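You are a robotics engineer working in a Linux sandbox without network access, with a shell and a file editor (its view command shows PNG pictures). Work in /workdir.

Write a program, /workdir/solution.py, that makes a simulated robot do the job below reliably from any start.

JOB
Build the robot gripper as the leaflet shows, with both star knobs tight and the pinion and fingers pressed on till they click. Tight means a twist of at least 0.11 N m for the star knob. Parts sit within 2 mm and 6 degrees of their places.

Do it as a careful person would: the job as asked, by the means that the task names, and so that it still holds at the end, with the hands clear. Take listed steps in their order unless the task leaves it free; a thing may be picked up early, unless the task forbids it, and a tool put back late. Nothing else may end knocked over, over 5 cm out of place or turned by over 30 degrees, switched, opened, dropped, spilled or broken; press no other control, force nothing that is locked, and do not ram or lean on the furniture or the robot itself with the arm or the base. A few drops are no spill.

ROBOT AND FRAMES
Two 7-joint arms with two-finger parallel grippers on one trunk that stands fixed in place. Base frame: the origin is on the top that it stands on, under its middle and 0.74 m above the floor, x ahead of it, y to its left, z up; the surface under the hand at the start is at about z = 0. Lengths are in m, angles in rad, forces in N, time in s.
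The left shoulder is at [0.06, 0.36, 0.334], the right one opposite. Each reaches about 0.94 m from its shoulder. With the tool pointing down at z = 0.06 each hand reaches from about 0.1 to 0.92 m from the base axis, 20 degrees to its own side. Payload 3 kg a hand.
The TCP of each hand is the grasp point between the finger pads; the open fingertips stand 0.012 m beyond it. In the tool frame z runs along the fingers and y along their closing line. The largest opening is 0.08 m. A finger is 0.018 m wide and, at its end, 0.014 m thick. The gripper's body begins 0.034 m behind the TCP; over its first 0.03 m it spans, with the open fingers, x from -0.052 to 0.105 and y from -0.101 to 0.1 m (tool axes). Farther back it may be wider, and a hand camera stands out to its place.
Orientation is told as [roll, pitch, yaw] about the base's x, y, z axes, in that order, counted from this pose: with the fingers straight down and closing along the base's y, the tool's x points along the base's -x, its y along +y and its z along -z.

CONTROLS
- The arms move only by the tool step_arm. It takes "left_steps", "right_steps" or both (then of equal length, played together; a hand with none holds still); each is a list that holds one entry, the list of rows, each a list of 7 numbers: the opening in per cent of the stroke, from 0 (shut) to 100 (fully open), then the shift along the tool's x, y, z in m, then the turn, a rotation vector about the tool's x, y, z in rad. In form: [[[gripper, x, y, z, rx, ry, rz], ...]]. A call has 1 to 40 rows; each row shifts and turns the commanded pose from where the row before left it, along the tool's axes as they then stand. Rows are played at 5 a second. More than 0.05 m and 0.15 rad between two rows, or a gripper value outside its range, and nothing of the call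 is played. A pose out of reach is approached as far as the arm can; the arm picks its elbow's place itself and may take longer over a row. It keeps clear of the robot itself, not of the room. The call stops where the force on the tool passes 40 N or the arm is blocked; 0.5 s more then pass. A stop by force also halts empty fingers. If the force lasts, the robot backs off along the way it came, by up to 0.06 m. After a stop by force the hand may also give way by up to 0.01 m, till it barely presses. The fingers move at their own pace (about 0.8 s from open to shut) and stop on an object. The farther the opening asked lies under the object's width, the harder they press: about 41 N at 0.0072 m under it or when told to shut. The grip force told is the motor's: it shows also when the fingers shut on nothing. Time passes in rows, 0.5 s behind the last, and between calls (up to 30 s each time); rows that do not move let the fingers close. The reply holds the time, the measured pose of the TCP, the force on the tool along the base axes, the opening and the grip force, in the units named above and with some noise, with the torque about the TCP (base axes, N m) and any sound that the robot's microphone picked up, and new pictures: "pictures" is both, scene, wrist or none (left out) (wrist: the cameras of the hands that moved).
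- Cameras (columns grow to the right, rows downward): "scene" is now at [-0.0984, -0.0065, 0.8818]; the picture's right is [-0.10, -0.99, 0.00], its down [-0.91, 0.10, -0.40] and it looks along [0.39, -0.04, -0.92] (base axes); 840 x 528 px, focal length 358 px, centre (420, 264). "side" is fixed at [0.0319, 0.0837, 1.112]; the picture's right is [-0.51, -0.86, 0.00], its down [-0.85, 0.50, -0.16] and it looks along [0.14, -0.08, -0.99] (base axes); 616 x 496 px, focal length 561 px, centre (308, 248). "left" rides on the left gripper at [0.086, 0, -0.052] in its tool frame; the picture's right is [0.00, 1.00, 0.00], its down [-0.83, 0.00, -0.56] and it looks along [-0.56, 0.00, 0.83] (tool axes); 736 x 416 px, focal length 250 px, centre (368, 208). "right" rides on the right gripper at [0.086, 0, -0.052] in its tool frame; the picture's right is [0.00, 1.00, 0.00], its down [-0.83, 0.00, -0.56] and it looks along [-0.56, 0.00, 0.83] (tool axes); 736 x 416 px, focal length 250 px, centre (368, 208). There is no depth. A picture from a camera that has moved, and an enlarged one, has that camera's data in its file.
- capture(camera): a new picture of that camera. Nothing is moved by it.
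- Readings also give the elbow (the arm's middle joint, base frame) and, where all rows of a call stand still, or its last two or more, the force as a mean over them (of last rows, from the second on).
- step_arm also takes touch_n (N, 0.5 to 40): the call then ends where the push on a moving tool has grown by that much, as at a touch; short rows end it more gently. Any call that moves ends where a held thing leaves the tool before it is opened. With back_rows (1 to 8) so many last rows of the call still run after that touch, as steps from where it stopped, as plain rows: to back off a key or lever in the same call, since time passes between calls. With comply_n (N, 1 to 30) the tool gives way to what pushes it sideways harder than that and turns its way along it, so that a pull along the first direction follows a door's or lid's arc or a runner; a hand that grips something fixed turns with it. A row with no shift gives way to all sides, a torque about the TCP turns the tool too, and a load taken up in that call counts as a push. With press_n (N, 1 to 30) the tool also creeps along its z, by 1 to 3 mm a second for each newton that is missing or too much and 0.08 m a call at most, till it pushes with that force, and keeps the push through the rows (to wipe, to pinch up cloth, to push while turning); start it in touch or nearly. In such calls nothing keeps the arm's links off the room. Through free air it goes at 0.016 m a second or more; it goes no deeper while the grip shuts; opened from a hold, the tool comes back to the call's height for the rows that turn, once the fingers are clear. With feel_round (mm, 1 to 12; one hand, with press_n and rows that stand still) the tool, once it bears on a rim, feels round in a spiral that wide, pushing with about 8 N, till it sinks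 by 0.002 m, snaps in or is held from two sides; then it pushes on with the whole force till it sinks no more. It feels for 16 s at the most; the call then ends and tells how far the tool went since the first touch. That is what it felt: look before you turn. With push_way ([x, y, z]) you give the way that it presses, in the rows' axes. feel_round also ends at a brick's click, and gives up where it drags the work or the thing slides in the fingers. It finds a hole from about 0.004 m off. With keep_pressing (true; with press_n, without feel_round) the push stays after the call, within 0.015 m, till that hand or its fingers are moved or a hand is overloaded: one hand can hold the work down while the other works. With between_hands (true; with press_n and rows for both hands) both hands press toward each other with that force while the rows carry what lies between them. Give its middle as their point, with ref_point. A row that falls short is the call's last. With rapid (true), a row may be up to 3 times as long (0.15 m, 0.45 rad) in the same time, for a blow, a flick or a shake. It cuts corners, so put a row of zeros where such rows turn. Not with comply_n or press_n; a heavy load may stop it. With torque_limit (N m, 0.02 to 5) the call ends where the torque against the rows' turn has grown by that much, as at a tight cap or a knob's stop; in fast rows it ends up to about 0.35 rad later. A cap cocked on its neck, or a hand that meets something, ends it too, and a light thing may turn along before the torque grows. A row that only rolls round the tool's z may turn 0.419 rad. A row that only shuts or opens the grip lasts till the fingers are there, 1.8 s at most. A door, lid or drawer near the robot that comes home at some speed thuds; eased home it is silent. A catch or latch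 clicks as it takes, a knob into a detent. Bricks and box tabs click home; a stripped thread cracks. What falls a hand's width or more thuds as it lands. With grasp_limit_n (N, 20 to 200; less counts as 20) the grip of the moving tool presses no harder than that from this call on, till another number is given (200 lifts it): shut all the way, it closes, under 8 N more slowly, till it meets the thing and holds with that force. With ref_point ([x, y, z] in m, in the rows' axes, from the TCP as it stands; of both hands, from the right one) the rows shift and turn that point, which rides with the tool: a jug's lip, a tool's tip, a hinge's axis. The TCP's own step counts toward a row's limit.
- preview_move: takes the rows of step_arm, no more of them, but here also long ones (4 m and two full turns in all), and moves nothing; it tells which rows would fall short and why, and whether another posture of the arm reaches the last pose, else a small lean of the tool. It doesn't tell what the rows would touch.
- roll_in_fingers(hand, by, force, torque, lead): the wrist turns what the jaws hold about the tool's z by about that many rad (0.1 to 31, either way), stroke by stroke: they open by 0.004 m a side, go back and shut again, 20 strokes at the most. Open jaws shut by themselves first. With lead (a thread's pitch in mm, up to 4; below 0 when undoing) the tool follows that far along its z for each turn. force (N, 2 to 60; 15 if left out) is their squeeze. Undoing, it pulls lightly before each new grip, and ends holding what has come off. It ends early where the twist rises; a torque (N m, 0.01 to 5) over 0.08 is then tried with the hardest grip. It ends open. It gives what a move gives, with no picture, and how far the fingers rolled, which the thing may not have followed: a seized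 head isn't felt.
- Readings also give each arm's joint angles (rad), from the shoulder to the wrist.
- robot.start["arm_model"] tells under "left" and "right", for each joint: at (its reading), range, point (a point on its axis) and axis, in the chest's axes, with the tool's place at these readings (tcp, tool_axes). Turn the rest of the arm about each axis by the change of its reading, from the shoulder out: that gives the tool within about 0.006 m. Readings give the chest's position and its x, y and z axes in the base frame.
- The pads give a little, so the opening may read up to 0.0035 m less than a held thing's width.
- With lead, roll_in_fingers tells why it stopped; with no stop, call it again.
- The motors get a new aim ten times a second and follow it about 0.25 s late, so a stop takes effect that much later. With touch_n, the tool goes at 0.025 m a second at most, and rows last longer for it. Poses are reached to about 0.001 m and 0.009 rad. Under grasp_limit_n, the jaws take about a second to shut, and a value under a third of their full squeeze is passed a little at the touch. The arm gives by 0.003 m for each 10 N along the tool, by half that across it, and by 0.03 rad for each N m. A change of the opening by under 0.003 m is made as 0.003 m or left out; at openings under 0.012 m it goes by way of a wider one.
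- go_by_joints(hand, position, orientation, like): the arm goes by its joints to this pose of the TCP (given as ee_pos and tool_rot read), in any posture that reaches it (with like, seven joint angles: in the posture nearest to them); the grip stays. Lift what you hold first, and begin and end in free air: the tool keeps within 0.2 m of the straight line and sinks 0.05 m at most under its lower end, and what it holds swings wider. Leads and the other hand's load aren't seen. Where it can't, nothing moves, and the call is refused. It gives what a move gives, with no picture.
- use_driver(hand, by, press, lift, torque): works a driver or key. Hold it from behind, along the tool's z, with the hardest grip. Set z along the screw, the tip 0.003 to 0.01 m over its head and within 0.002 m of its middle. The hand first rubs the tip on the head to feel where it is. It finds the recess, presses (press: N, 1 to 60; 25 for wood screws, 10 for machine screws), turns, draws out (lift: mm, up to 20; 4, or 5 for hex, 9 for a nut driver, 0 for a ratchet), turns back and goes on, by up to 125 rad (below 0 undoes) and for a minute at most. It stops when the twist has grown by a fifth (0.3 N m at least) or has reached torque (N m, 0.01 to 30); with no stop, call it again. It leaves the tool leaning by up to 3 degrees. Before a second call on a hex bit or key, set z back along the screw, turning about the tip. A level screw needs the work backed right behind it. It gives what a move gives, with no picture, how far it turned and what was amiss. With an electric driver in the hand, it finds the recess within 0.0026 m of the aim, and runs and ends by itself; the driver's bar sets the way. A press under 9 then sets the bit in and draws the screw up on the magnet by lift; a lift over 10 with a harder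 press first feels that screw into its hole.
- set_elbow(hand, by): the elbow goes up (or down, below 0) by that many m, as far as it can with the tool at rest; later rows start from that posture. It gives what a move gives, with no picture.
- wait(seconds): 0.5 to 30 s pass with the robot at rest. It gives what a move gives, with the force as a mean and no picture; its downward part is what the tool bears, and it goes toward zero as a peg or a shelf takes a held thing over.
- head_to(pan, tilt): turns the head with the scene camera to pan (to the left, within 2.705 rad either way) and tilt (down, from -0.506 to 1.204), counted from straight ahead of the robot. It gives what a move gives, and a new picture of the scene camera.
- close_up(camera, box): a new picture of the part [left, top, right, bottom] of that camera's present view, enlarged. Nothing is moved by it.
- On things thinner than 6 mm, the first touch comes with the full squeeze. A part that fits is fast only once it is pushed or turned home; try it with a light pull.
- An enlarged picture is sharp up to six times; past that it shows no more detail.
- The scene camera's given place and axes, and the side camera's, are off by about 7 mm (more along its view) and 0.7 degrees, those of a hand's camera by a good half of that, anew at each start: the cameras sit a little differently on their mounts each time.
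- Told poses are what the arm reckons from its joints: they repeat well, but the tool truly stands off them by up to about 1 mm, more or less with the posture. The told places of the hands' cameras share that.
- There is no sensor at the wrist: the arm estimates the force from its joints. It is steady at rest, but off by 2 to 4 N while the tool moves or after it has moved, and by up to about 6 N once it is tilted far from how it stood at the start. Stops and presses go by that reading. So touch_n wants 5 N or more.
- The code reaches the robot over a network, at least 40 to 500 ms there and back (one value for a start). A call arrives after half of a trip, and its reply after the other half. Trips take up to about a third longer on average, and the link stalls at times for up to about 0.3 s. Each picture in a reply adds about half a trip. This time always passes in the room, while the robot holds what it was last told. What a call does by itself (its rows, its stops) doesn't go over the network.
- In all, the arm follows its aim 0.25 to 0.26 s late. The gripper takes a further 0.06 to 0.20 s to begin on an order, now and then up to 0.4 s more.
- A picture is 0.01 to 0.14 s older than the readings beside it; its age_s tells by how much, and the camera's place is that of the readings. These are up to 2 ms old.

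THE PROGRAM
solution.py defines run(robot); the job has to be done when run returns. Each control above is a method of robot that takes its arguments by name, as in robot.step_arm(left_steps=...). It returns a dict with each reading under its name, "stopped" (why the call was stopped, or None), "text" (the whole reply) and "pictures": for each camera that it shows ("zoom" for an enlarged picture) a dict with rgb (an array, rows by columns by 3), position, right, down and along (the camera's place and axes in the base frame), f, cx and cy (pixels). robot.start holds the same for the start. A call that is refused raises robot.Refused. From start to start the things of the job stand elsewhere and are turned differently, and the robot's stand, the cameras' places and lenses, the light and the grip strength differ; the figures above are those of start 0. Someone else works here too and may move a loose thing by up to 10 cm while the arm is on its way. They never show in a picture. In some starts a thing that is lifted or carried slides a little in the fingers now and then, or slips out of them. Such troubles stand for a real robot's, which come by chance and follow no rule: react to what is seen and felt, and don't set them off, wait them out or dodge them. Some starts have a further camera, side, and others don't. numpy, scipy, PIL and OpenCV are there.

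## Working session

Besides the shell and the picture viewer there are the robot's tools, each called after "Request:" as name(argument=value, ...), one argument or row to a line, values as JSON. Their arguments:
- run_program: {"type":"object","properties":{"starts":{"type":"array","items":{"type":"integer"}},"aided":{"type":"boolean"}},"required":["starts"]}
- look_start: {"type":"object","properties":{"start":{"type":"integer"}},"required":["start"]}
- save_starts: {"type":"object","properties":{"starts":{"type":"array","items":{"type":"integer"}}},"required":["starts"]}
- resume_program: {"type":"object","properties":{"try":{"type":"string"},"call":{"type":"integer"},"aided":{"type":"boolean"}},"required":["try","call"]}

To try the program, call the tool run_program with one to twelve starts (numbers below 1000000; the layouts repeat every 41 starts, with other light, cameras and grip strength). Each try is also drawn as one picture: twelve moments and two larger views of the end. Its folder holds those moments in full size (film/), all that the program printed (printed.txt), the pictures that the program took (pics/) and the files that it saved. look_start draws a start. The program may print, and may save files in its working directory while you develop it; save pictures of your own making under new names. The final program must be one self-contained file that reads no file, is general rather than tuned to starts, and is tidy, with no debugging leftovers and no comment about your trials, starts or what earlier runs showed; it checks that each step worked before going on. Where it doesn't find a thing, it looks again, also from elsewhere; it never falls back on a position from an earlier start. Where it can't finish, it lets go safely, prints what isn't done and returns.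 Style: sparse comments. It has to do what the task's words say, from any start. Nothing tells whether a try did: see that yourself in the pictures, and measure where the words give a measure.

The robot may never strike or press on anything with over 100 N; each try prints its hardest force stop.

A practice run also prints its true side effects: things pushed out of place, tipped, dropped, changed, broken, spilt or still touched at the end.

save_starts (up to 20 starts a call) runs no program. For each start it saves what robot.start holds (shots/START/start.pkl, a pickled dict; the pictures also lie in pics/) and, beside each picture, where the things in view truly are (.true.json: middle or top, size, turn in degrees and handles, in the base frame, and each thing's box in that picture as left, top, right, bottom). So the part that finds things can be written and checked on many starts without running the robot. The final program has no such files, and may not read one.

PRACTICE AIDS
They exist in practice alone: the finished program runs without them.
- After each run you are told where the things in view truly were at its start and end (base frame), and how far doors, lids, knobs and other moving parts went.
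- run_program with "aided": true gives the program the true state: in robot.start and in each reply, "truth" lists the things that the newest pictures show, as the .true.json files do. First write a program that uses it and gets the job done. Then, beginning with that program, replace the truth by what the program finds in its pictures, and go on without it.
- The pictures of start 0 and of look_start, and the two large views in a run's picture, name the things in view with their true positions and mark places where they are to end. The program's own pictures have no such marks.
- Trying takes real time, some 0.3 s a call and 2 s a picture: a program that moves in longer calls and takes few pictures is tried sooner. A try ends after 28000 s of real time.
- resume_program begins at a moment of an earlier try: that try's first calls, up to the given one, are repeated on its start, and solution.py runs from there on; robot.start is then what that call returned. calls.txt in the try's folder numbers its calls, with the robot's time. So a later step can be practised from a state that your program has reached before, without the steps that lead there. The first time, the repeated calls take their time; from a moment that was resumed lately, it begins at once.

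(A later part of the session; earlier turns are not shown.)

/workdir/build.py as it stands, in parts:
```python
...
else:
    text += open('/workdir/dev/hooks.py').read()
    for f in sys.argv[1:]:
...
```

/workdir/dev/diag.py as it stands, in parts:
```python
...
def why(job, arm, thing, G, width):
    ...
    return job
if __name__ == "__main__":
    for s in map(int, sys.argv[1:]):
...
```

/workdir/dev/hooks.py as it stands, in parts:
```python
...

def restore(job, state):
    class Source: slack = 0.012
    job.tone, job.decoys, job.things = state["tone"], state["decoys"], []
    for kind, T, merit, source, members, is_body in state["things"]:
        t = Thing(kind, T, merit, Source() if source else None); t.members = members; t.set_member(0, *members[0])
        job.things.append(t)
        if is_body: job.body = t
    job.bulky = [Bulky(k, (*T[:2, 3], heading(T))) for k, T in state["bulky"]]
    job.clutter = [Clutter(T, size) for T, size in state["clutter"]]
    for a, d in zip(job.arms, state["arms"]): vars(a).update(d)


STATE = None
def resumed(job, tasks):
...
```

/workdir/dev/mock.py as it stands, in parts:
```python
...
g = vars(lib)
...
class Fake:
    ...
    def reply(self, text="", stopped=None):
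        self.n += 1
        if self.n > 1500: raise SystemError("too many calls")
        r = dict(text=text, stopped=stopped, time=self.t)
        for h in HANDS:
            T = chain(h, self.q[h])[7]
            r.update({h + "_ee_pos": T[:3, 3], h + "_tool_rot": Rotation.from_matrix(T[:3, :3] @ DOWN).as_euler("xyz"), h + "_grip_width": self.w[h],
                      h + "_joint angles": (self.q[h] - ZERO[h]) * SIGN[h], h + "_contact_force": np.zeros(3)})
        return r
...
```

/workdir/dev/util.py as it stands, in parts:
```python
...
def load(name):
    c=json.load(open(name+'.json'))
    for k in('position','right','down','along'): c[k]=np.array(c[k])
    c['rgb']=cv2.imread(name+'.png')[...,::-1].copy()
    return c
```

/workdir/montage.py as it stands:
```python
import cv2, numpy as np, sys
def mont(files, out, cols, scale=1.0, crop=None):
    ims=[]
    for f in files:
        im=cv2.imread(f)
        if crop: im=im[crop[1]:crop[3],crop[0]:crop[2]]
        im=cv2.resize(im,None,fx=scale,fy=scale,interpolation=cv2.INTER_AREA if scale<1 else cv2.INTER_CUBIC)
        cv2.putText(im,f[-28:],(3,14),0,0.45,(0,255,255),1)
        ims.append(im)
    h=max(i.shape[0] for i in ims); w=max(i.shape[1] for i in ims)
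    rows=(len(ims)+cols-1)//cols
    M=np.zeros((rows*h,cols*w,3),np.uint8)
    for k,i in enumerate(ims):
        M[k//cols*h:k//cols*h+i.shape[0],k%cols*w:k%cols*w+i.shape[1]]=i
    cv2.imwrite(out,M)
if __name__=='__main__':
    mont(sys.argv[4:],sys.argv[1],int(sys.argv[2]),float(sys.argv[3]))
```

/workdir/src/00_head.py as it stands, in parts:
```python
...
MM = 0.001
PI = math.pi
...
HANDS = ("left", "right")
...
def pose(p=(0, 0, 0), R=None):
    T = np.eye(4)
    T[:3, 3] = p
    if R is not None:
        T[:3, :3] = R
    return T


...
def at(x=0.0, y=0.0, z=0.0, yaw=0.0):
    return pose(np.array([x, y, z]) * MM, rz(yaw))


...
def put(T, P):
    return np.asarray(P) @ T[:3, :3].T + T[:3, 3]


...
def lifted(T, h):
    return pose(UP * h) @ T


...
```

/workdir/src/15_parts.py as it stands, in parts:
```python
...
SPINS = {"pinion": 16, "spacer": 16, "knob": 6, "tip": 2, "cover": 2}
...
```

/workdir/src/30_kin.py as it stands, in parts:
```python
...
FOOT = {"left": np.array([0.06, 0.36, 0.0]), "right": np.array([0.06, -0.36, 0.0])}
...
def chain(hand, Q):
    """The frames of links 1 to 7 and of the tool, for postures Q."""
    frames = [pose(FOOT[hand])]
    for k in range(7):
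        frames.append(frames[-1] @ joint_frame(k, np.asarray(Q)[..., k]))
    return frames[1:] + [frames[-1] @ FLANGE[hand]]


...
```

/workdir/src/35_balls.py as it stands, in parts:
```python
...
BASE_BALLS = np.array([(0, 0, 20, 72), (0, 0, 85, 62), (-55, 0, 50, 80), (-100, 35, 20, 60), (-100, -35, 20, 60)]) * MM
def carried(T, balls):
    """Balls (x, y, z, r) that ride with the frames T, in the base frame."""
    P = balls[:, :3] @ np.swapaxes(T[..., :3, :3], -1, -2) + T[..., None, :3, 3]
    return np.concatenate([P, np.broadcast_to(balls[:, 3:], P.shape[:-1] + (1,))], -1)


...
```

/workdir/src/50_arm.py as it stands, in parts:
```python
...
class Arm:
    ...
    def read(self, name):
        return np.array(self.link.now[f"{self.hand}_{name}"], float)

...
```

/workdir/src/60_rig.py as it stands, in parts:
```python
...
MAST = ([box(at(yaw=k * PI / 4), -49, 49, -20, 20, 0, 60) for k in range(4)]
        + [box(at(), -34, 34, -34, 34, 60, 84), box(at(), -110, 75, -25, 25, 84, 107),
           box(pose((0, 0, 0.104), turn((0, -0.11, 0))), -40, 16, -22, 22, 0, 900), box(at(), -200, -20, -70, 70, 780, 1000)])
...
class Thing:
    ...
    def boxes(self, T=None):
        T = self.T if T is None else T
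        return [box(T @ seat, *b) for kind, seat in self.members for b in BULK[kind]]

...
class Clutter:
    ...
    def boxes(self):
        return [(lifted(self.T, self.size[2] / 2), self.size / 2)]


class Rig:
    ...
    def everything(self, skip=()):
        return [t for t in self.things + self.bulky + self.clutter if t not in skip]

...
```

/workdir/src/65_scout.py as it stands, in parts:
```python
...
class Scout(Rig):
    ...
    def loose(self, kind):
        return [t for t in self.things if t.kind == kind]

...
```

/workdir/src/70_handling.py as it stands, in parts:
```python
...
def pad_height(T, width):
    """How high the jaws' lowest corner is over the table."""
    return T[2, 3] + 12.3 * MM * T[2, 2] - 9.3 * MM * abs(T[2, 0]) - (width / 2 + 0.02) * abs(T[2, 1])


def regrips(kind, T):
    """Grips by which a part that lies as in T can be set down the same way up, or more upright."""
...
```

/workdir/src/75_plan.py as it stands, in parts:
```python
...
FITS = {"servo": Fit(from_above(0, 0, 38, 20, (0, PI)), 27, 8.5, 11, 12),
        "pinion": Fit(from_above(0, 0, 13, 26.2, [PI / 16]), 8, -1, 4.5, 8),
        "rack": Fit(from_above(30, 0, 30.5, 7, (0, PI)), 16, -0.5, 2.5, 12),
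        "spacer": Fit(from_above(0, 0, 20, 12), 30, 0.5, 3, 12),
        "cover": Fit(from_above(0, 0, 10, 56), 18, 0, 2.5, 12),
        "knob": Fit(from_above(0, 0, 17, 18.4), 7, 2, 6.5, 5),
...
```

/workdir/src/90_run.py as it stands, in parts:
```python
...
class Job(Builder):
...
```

Request:
run_program(
  starts=[9,25,5],
  aided=true,
)

```text
start 9: the program ran to its end; ended at 508 s after 306 calls; force stops 0; side effects: none; picture: runs/023_start9/film.png
truly, at the start (base frame, m): gripper body middle [0.243, 0.012, 0.03], turned -79.0 degrees; servo middle [0.229, -0.132, 0.021], turned -112.0 degrees; slotted cover middle [0.375, -0.235, 0.015], turned -90.0 degrees; toothed rack middle [0.355, 0.159, 0.018], turned -17.0 degrees; spacer middle [0.373, -0.138, 0.009], turned 131.0 degrees; finger tip middle [0.431, 0.013, 0.014], turned -82.0 degrees; toothed rack middle [0.357, 0.028, 0.018], turned 163.0 degrees; spacer middle [0.167, -0.04, 0.009], turned 55.0 degrees; finger tip middle [0.127, -0.135, 0.014], turned -105.0 degrees; pinion middle [0.11, 0.116, 0.004], turned -64.0 degrees; star knob middle [0.272, 0.214, 0.007], turned -11.0 degrees; gripper finger middle [0.35, -0.086, 0.007], turned -66.0 degrees; star knob middle [0.285, -0.096, 0.007], turned -100.0 degrees; gripper finger middle [0.226, -0.246, 0.007], turned 24.0 degrees; leaflet middle [0.577, -0.082, 0.133], turned -89.0 degrees; thumb nut middle [0.25, 0.46, 0.007], turned -90.0 degrees
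truly, at the end (base frame, m): gripper body middle [0.243, 0.012, 0.03], turned -79.0 degrees; servo middle [0.44, 0.26, 0.021], turned 180.0 degrees; slotted cover middle [0.375, -0.235, 0.015], turned -90.0 degrees; toothed rack middle [0.355, 0.159, 0.018], turned -17.0 degrees; spacer middle [0.373, -0.138, 0.009], turned 131.0 degrees; finger tip middle [0.431, 0.013, 0.014], turned -82.0 degrees; toothed rack middle [0.357, 0.028, 0.018], turned 163.0 degrees; spacer middle [0.167, -0.04, 0.009], turned 55.0 degrees; finger tip middle [0.127, -0.135, 0.014], turned -105.0 degrees; pinion middle [0.11, 0.116, 0.004], turned -64.0 degrees; star knob middle [0.272, 0.214, 0.007], turned -11.0 degrees; gripper finger middle [0.35, -0.086, 0.007], turned -66.0 degrees; star knob middle [0.285, -0.096, 0.007], turned -100.0 degrees; gripper finger middle [0.226, -0.246, 0.007], turned 24.0 degrees; carton of orange filament middle [0.41, -0.526, 0.105], turned -85.0 degrees; carton of grey filament middle [0.41, -0.52, 0.035], turned -92.0 degrees
[26] site [0.243 0.012 0.031] 1.78 1.1931605424550482
[68] TROUBLE Trouble("the servo doesn't go in") 
[101] TROUBLE Trouble("the servo doesn't go in") 
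[134] TROUBLE Trouble("the servo doesn't go in") 
[167] TROUBLE Trouble("the servo doesn't go in") 
[200] TROUBLE Trouble("the servo doesn't go in") 
[233] TROUBLE Trouble("the servo doesn't go in") 
[266] TROUBLE Trouble("the servo doesn't go in") 
[299] TROUBLE Trouble("the servo doesn't go in") 
Stopped, since the servo doesn't go in. Not done: fitting a servo, fitting a pinion, fitting a rack, fitting a rack, fitting a spacer, fitting a spacer, fitting a cover, fitting a knob, tightening a knob, fitting a knob, tightening a knob, fitting a finger, fitting a finger, fitting a tip, fitting a tip.

start 25: the program ran to its end; ended at 404 s after 197 calls; force stops 0; side effects: none; picture: runs/023_start25/film.png
truly, at the start (base frame, m): gripper body middle [0.403, -0.102, 0.03], turned -5.0 degrees; servo middle [0.26, 0.26, 0.021], turned 31.0 degrees; slotted cover middle [0.423, -0.233, 0.015], turned -92.0 degrees; toothed rack middle [0.271, 0.112, 0.018], turned -22.0 degrees; spacer middle [0.23, 0.001, 0.009], turned -39.0 degrees; finger tip middle [0.205, -0.152, 0.014], turned -165.0 degrees; toothed rack middle [0.338, 0.028, 0.018], turned 50.0 degrees; spacer middle [0.26, -0.074, 0.009], turned 111.0 degrees; finger tip middle [0.225, -0.292, 0.014], turned -57.0 degrees; pinion middle [0.188, 0.208, 0.004], turned -87.0 degrees; star knob middle [0.384, -0.031, 0.007], turned 2.0 degrees; gripper finger middle [0.155, 0.055, 0.007], turned 86.0 degrees; star knob middle [0.165, -0.142, 0.007], turned 10.0 degrees; gripper finger middle [0.227, -0.392, 0.007], turned -45.0 degrees; leaflet middle [0.625, -0.076, 0.133], turned -88.0 degrees; carton of orange filament middle [0.46, -0.526, 0.105], turned -85.0 degrees
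truly, at the end (base frame, m): gripper body middle [0.399, 0.121, 0.03], turned -60.0 degrees; servo middle [0.394, 0.13, 0.025], turned -60.0 degrees; slotted cover middle [0.423, -0.233, 0.015], turned -92.0 degrees; toothed rack middle [0.384, 0.112, 0.048], turned -60.0 degrees; spacer middle [0.431, 0.066, 0.039], turned -54.0 degrees; finger tip middle [0.205, -0.152, 0.014], turned -165.0 degrees; toothed rack middle [0.414, 0.131, 0.048], turned 120.0 degrees; spacer middle [0.367, 0.177, 0.039], turned 142.0 degrees; finger tip middle [0.225, -0.292, 0.014], turned -57.0 degrees; pinion middle [0.399, 0.122, 0.044], turned -105.0 degrees; star knob middle [0.384, -0.031, 0.007], turned 2.0 degrees; gripper finger middle [0.155, 0.055, 0.007], turned 86.0 degrees; star knob middle [0.165, -0.142, 0.007], turned 10.0 degrees; gripper finger middle [0.227, -0.392, 0.007], turned -45.0 degrees; carton of orange filament middle [0.46, -0.526, 0.105], turned -85.0 degrees; thumb nut middle [0.3, 0.52, 0.007], turned -90.0 degrees
[25] site [ 0.402 -0.102  0.031] -0.08 None
[38] site [0.4   0.12  0.031] -1.05 0.582351445450342
[160] TROUBLE Lost('the spacer slipped out of the right hand') 
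[161] search spacer [ 0.26  -0.075  0.   ]
[188] TROUBLE Trouble('no hand gets to the cover') 
[189] TROUBLE Trouble('no hand gets to the cover') 
[190] TROUBLE Trouble('no hand gets to the cover') 
[191] TROUBLE Trouble('no hand gets to the cover') 
[192] TROUBLE Trouble('no hand gets to the cover') 
[193] TROUBLE Trouble('no hand gets to the cover') 
[194] TROUBLE Trouble('no hand gets to the cover') 
[195] TROUBLE Trouble('no hand gets to the cover') 
Stopped, since no hand gets to the cover. Not done: fitting a cover, fitting a knob, tightening a knob, fitting a knob, tightening a knob, fitting a finger, fitting a finger, fitting a tip, fitting a tip.

start 5: the program ran to its end; ended at 184 s after 135 calls; force stops 0; side effects: none; picture: runs/023_start5/film.png
truly, at the start (base frame, m): gripper body middle [0.392, 0.094, 0.03], turned 10.0 degrees; servo middle [0.124, 0.032, 0.021], turned 54.0 degrees; slotted cover middle [0.435, -0.049, 0.015], turned -93.0 degrees; toothed rack middle [0.095, 0.195, 0.018], turned 14.0 degrees; spacer middle [0.499, -0.044, 0.009], turned 56.0 degrees; finger tip middle [0.222, -0.195, 0.014], turned 82.0 degrees; toothed rack middle [0.222, 0.128, 0.018], turned 91.0 degrees; spacer middle [0.311, 0.433, 0.009], turned -151.0 degrees; finger tip middle [0.263, 0.052, 0.014], turned -60.0 degrees; pinion middle [0.423, 0.199, 0.004], turned -36.0 degrees; star knob middle [0.122, -0.091, 0.007], turned 69.0 degrees; gripper finger middle [0.302, 0.2, 0.007], turned -157.0 degrees; star knob middle [0.299, -0.051, 0.007], turned -109.0 degrees; gripper finger middle [0.194, -0.01, 0.007], turned 118.0 degrees; leaflet middle [0.624, 0.15, 0.133], turned -90.0 degrees; carton of orange filament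 middle [0.46, -0.326, 0.105], turned -85.0 degrees
truly, at the end (base frame, m): gripper body middle [0.393, 0.094, 0.03], turned 9.0 degrees; servo middle [0.383, 0.092, 0.025], turned 9.0 degrees; slotted cover middle [0.435, -0.049, 0.015], turned -93.0 degrees; toothed rack middle [0.095, 0.195, 0.018], turned 14.0 degrees; spacer middle [0.499, -0.044, 0.009], turned 56.0 degrees; finger tip middle [0.222, -0.195, 0.014], turned 82.0 degrees; toothed rack middle [0.396, 0.076, 0.048], turned 9.0 degrees; spacer middle [0.311, 0.433, 0.009], turned -151.0 degrees; finger tip middle [0.263, 0.052, 0.014], turned -60.0 degrees; pinion middle [0.393, 0.094, 0.044], turned -58.0 degrees; star knob middle [0.122, -0.091, 0.007], turned 69.0 degrees; gripper finger middle [0.302, 0.2, 0.007], turned -157.0 degrees; star knob middle [0.299, -0.051, 0.007], turned -109.0 degrees; gripper finger middle [0.194, -0.01, 0.007], turned 118.0 degrees; thumb nut middle [0.3, 0.66, 0.007], turned -90.0 degrees; thumb nut middle [0.24, 0.66, 0.007], turned -90.0 degrees
[24] site [0.392 0.095 0.031] 0.16 1.2159183570583432
[35] search servo None
[126] TROUBLE Trouble('no hand gets to the rack') 
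[127] TROUBLE Trouble('no hand gets to the rack') 
[128] TROUBLE Trouble('no hand gets to the rack') 
[129] TROUBLE Trouble('no hand gets to the rack') 
[130] TROUBLE Trouble('no hand gets to the rack') 
[131] TROUBLE Trouble('no hand gets to the rack') 
[132] TROUBLE Trouble('no hand gets to the rack') 
[133] TROUBLE Trouble('no hand gets to the rack') 
Stopped, since no hand gets to the rack. Not done: fitting a rack, fitting a spacer, fitting a spacer, fitting a cover, fitting a knob, tightening a knob, fitting a knob, tightening a knob, fitting a finger, fitting a finger, fitting a tip, fitting a tip.
```

```bash
cat /tmp/allmock.txt | cut -c1-250
```

```text
(no output)
```

```bash
cd /workdir && grep -v "   rows\|   swing" runs/023_start9/log.txt | cut -c1-200 | grep -n "body\|calibration\|mount" | head -14; grep "held" runs/023_*/log.txt | cut -c1-150 | head -24; ls runs/023_start25/*.state runs/023_start5/*.state | head -40 | tr '\n' ' '; cat /tmp/allmock.txt | cut -c1-250
```

```text
8:[8 t10]   seen body 0.69 [0.255 0.016 0.029] up [0. 0. 1.] -78
27:[20 t34] identify body left [np.float64(0.38), np.float64(0.44)] [-10.3   1.5  -0.2] up [0. 0. 1.] z -1.5
28:[26 t44]   calibration view 0.41 [-0.   0.  -1.7  2.7 -4.   0.9]
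29:[26 t44]   calibration view 0.56 [-5.7 -0.6 -1.5 -3.9 -7.4  1.7]
30:[26 t44]   calibration view 0.45 [-5.7  7.4 -1.8  8.4  7.   0.6]
31:[26 t44]   calibration view 0.56 [-5.4  7.3 -1.3  9.2  8.1  1.7]
32:[26 t44]   mount [ 1.39 -1.56 -2.93  5.35 -6.91 -9.14] residual 0.14
34:[31 t55] identify body right [np.float64(0.46)] [ 3.7 -2.2 -1.6] up [0. 0. 1.] z -1.6
35:[37 t65]   calibration view 0.41 [ -4.3  -0.2  -2.1  -1.6 -11.2   2.5]
36:[37 t65]   calibration view 0.55 [-1.4 -3.1 -1.6 -1.3  1.6 -0.7]
37:[37 t65]   calibration view 0.59 [10.7  7.  -1.4  6.4 -2.1 -1. ]
38:[37 t65]   calibration view 0.59 [ 7.9 10.3 -1.7  7.3 -0.8 -0.8]
39:[37 t65]   mount [ 5.97 -2.14 -3.69  5.55  2.6   0.79] residual 0.087
44:[51 t93] identify body left [np.float64(0.56)] [-0.1 -0.5 -0.5] up [0. 0. 1.] z -0.5
runs/023_start25/log.txt:[70 t155]   held servo 0.34 0.36 0.6 [ 1.2  0.1 -1.6  0.4  1.8 -4.7] w 0.0194
runs/023_start25/log.txt:[88 t187]   held pinion 0.66 0.71 0.1 [ 0.6 -0.  -0.4 -0.7 -2.7 -0.3] w 0.0252
runs/023_start25/log.txt:[108 t226]   held rack 0.39 0.61 0.3 [ 0.2  0.  -0.1  0.4 -8.5  4.6] w 0.0064
runs/023_start25/log.txt:[127 t270]   held rack 0.38 0.6 0.2 [ 0.9 -0.1 -0.2 -0.  -7.2 -0.6] w 0.0064
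runs/023_start25/log.txt:[145 t305]   held spacer 0.65 0.8 0.2 [ 1.6 -0.1 -1.  -0.2  3.5  0. ] w 0.0112
runs/023_start25/log.txt:[160 t335]       > go_by_joints {'hand': 'right'} stopped (right hand): the held thing left the tool; the commanded pose is n
runs/023_start25/log.txt:[160 t335]    swing right [ 0.88  0.49  0.18 -1.96 -0.13  2.43  1.4 ] miss 0.921 276.0 stopped (right hand): the held thing l
runs/023_start25/log.txt:[178 t367]   held spacer 0.79 0.81 0.1 [ 0.4 -0.  -0.3 -0.2  3.6  0. ] w 0.0114
runs/023_start5/log.txt:[74 t93]   held servo 0.36 0.41 0.3 [ 0.7 -0.  -0.8  0.6 -7.3  5.4] w 0.0195
runs/023_start5/log.txt:[93 t116]   held pinion 0.72 0.74 0.0 [ 0.3 -0.  -0.2 -0.3 -2.6 -0.2] w 0.0251
runs/023_start5/log.txt:[116 t153]   held rack 0.55 0.59 0.1 [ 0.1 -0.1  0.  -0.4 11.6  0.4] w 0.0065
runs/023_start9/log.txt:[53 t97]   held servo 0.42 0.43 0.1 [ 0.1 -0.  -0.1 -1.5  3.5 -1.3] w 0.0194
runs/023_start9/log.txt:[86 t148]   held servo 0.4 0.41 0.1 [-0.1  0.   0.1  0.   3.4 -0.4] w 0.0194
runs/023_start9/log.txt:[119 t201]   held servo 0.37 0.39 0.5 [ 0.8 -0.1 -1.2 -0.6  6.4  5. ] w 0.0194
runs/023_start9/log.txt:[152 t253]   held servo 0.34 0.43 0.1 [-0.3 -0.   0.3 -1.6  1.7  4.1] w 0.0194
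runs/023_start9/log.txt:[185 t310]   held servo 0.36 0.41 0.1 [-0.4 -0.   0.3 -0.8  6.9  0.5] w 0.0194
runs/023_start9/log.txt:[218 t362]   held servo 0.41 0.43 0.1 [-0.1 -0.1  0.1 -0.9  2.9  1.6] w 0.0194
runs/023_start9/log.txt:[251 t413]   held servo 0.38 0.39 0.2 [-0.5 -0.   0.2 -0.6 14.7  1.9] w 0.0194
runs/023_start9/log.txt:[284 t466]   held servo 0.36 0.42 0.1 [-0.4 -0.1  0.3 -0.6  2.8  0. ] w 0.0194
runs/023_start25/c0000_kit.state runs/023_start25/c0050_servo.state runs/023_start25/c0076_pinion.state runs/023_start25/c0096_rack.state runs/023_start25/c0114_rack.state runs/023_start25/c0133_spacer.state runs/023_start25/c0151_spacer.state runs/023_start25/c0160_trouble.state runs/023_start25/c0184_cover.state runs/023_start25/c0188_trouble.state runs/023_start25/c0189_trouble.state runs/023_start25/c0190_trouble.state runs/023_start25/c0191_trouble.state runs/023_start25/c0192_trouble.state runs/023_start25/c0193_trouble.state runs/023_start25/c0194_trouble.state runs/023_start25/c0195_trouble.state runs/023_start5/c0000_kit.state runs/023_start5/c0035_servo.state runs/023_start5/c0080_pinion.state runs/023_start5/c0101_rack.state runs/023_start5/c0122_rack.state runs/023_start5/c0126_trouble.state runs/023_start5/c0127_trouble.state runs/023_start5/c0128_trouble.state runs/023_start5/c0129_trouble.state runs/023_start5/c0130_trouble.state runs/023_start5/c0131_trouble.state runs/023_start5/c0132_trouble.state runs/023_start5/c0133_trouble.state 
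```

```bash
cd /workdir && cat > dev/st.py <<'E'
from diag import *
src=open('/workdir/dev/hooks.py').read()
exec(src[src.index('def restore'):src.index('STATE = None')])
def job_from(f):
    state=pickle.load(open(f,'rb')); s=int(f.split('_start')[1].split('/')[0])%41
    Fake.held={}; job=Job(Fake(s)); restore(job,state)
    for a,q in zip(job.arms,state['q']): job.link.robot.q[a.hand]=q; job.link.robot.aim[a.hand]=chain(a.hand,q)[7]; job.link.robot.w[a.hand]=state['now'][a.hand+'_grip_width']
    job.link.now=job.link.robot.reply()
    return job
def plan_picture(job,out,s=None):
    k=900; im=np.full((int(0.9*k),int(1.6*k),3),255,np.uint8)
    px=lambda P: np.c_[(0.75-P[:,1])*k,(0.75-P[:,0])*k].astype(np.int32)
    def poly(boxes,col,name=None):
        for T,h in boxes:
            C=put(T,np.array(list(itertools.product(*[(-a,a) for a in h]))))
            cv2.polylines(im,[cv2.convexHull(px(C))],True,col,1)
        if name: cv2.putText(im,name,tuple(px(C[:1])[0].tolist()),0,0.4,col,1)
    poly(MAST,(0,0,0))
    for h in HANDS:
        for b in carried(pose(FOOT[h]),BASE_BALLS): cv2.circle(im,tuple(px(b[None,:3])[0].tolist()),int(b[3]*k),(150,150,150),1)
    for t in job.everything(): poly(t.boxes(),(0,0,255) if t.kind=='clutter' else (255,0,0) if t in job.bulky else (0,130,0),t.kind+(f"{t.size[2]*1000:.0f}" if t.kind=='clutter' else f"{t.merit:.1f}" if getattr(t,'merit',1)<1 else ''))
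    cv2.imwrite(out,im)
def explain(job,kind):
    for t in job.loose(kind):
        for a in job.arms:
            print(kind,np.round(t.middle,3),a.hand,[why(job,a,t,lifted(G,max(MM-pad_height(G,g.width),0)),g.width) for g in FITS[kind].grips for k in range(0,SPINS.get(kind,1),max(SPINS.get(kind,1)//6,1)) for G in [t.T@at(yaw=2*PI*k/SPINS.get(kind,1))@g.T]])
            from collections import Counter
            print('   regrips',Counter(why(job,a,t,lifted(G,max(MM-pad_height(G,g.width),0)),g.width) for g in regrips(kind,t.T) for k in range(SPINS.get(kind,1) if kind=='cover' else 1) for G in [t.T@at(yaw=PI*k)@g.T]).most_common(8))
if __name__=='__main__':
    job=job_from(sys.argv[1]); plan_picture(job,sys.argv[3] if len(sys.argv)>3 else '/workdir/v/p.png'); explain(job,sys.argv[2])
E
python dev/st.py runs/023_start25/c0188_trouble.state cover v/p1.png; python dev/st.py runs/023_start5/c0126_trouble.state rack v/p2.png; python montage.py v/p.png 1 0.9 v/p1.png v/p2.png; cat /tmp/allmock.txt | cut -c1-250
```

```text
cover [ 0.423 -0.233  0.014] left ['clutter-4', 'clutter-4']
   regrips [('clutter-6', 28), ('clutter-4', 24), ('clutter-15', 12), ('clutter-5', 8), ('clutter-9', 6), ('clutter-8', 4), ('clutter-3', 4), ('clutter-23', 4)]
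cover [ 0.423 -0.233  0.014] right ['clutter-4', 'clutter-4']
   regrips [('clutter-6', 28), ('clutter-4', 24), ('clutter-15', 12), ('clutter-5', 8), ('clutter-9', 6), ('clutter-8', 4), ('clutter-3', 4), ('clutter-23', 4)]
rack [0.096 0.194 0.018] left ['clutter-10', 'clutter-10']
   regrips [('clutter-11', 87), ('clutter-8', 78), ('clutter-10', 44), ('clutter-19', 14), ('clutter-12', 12), ('clutter-9', 11), ('ownbase-16', 8), ('ownbase-13', 8)]
rack [0.096 0.194 0.018] right ['clutter-10', 'clutter-10']
   regrips [('clutter-11', 92), ('clutter-8', 83), ('clutter-10', 45), ('clutter-19', 14), ('clutter-12', 12), ('clutter-9', 11), ('otherarm-20', 8), ('otherarm-14', 7)]
```

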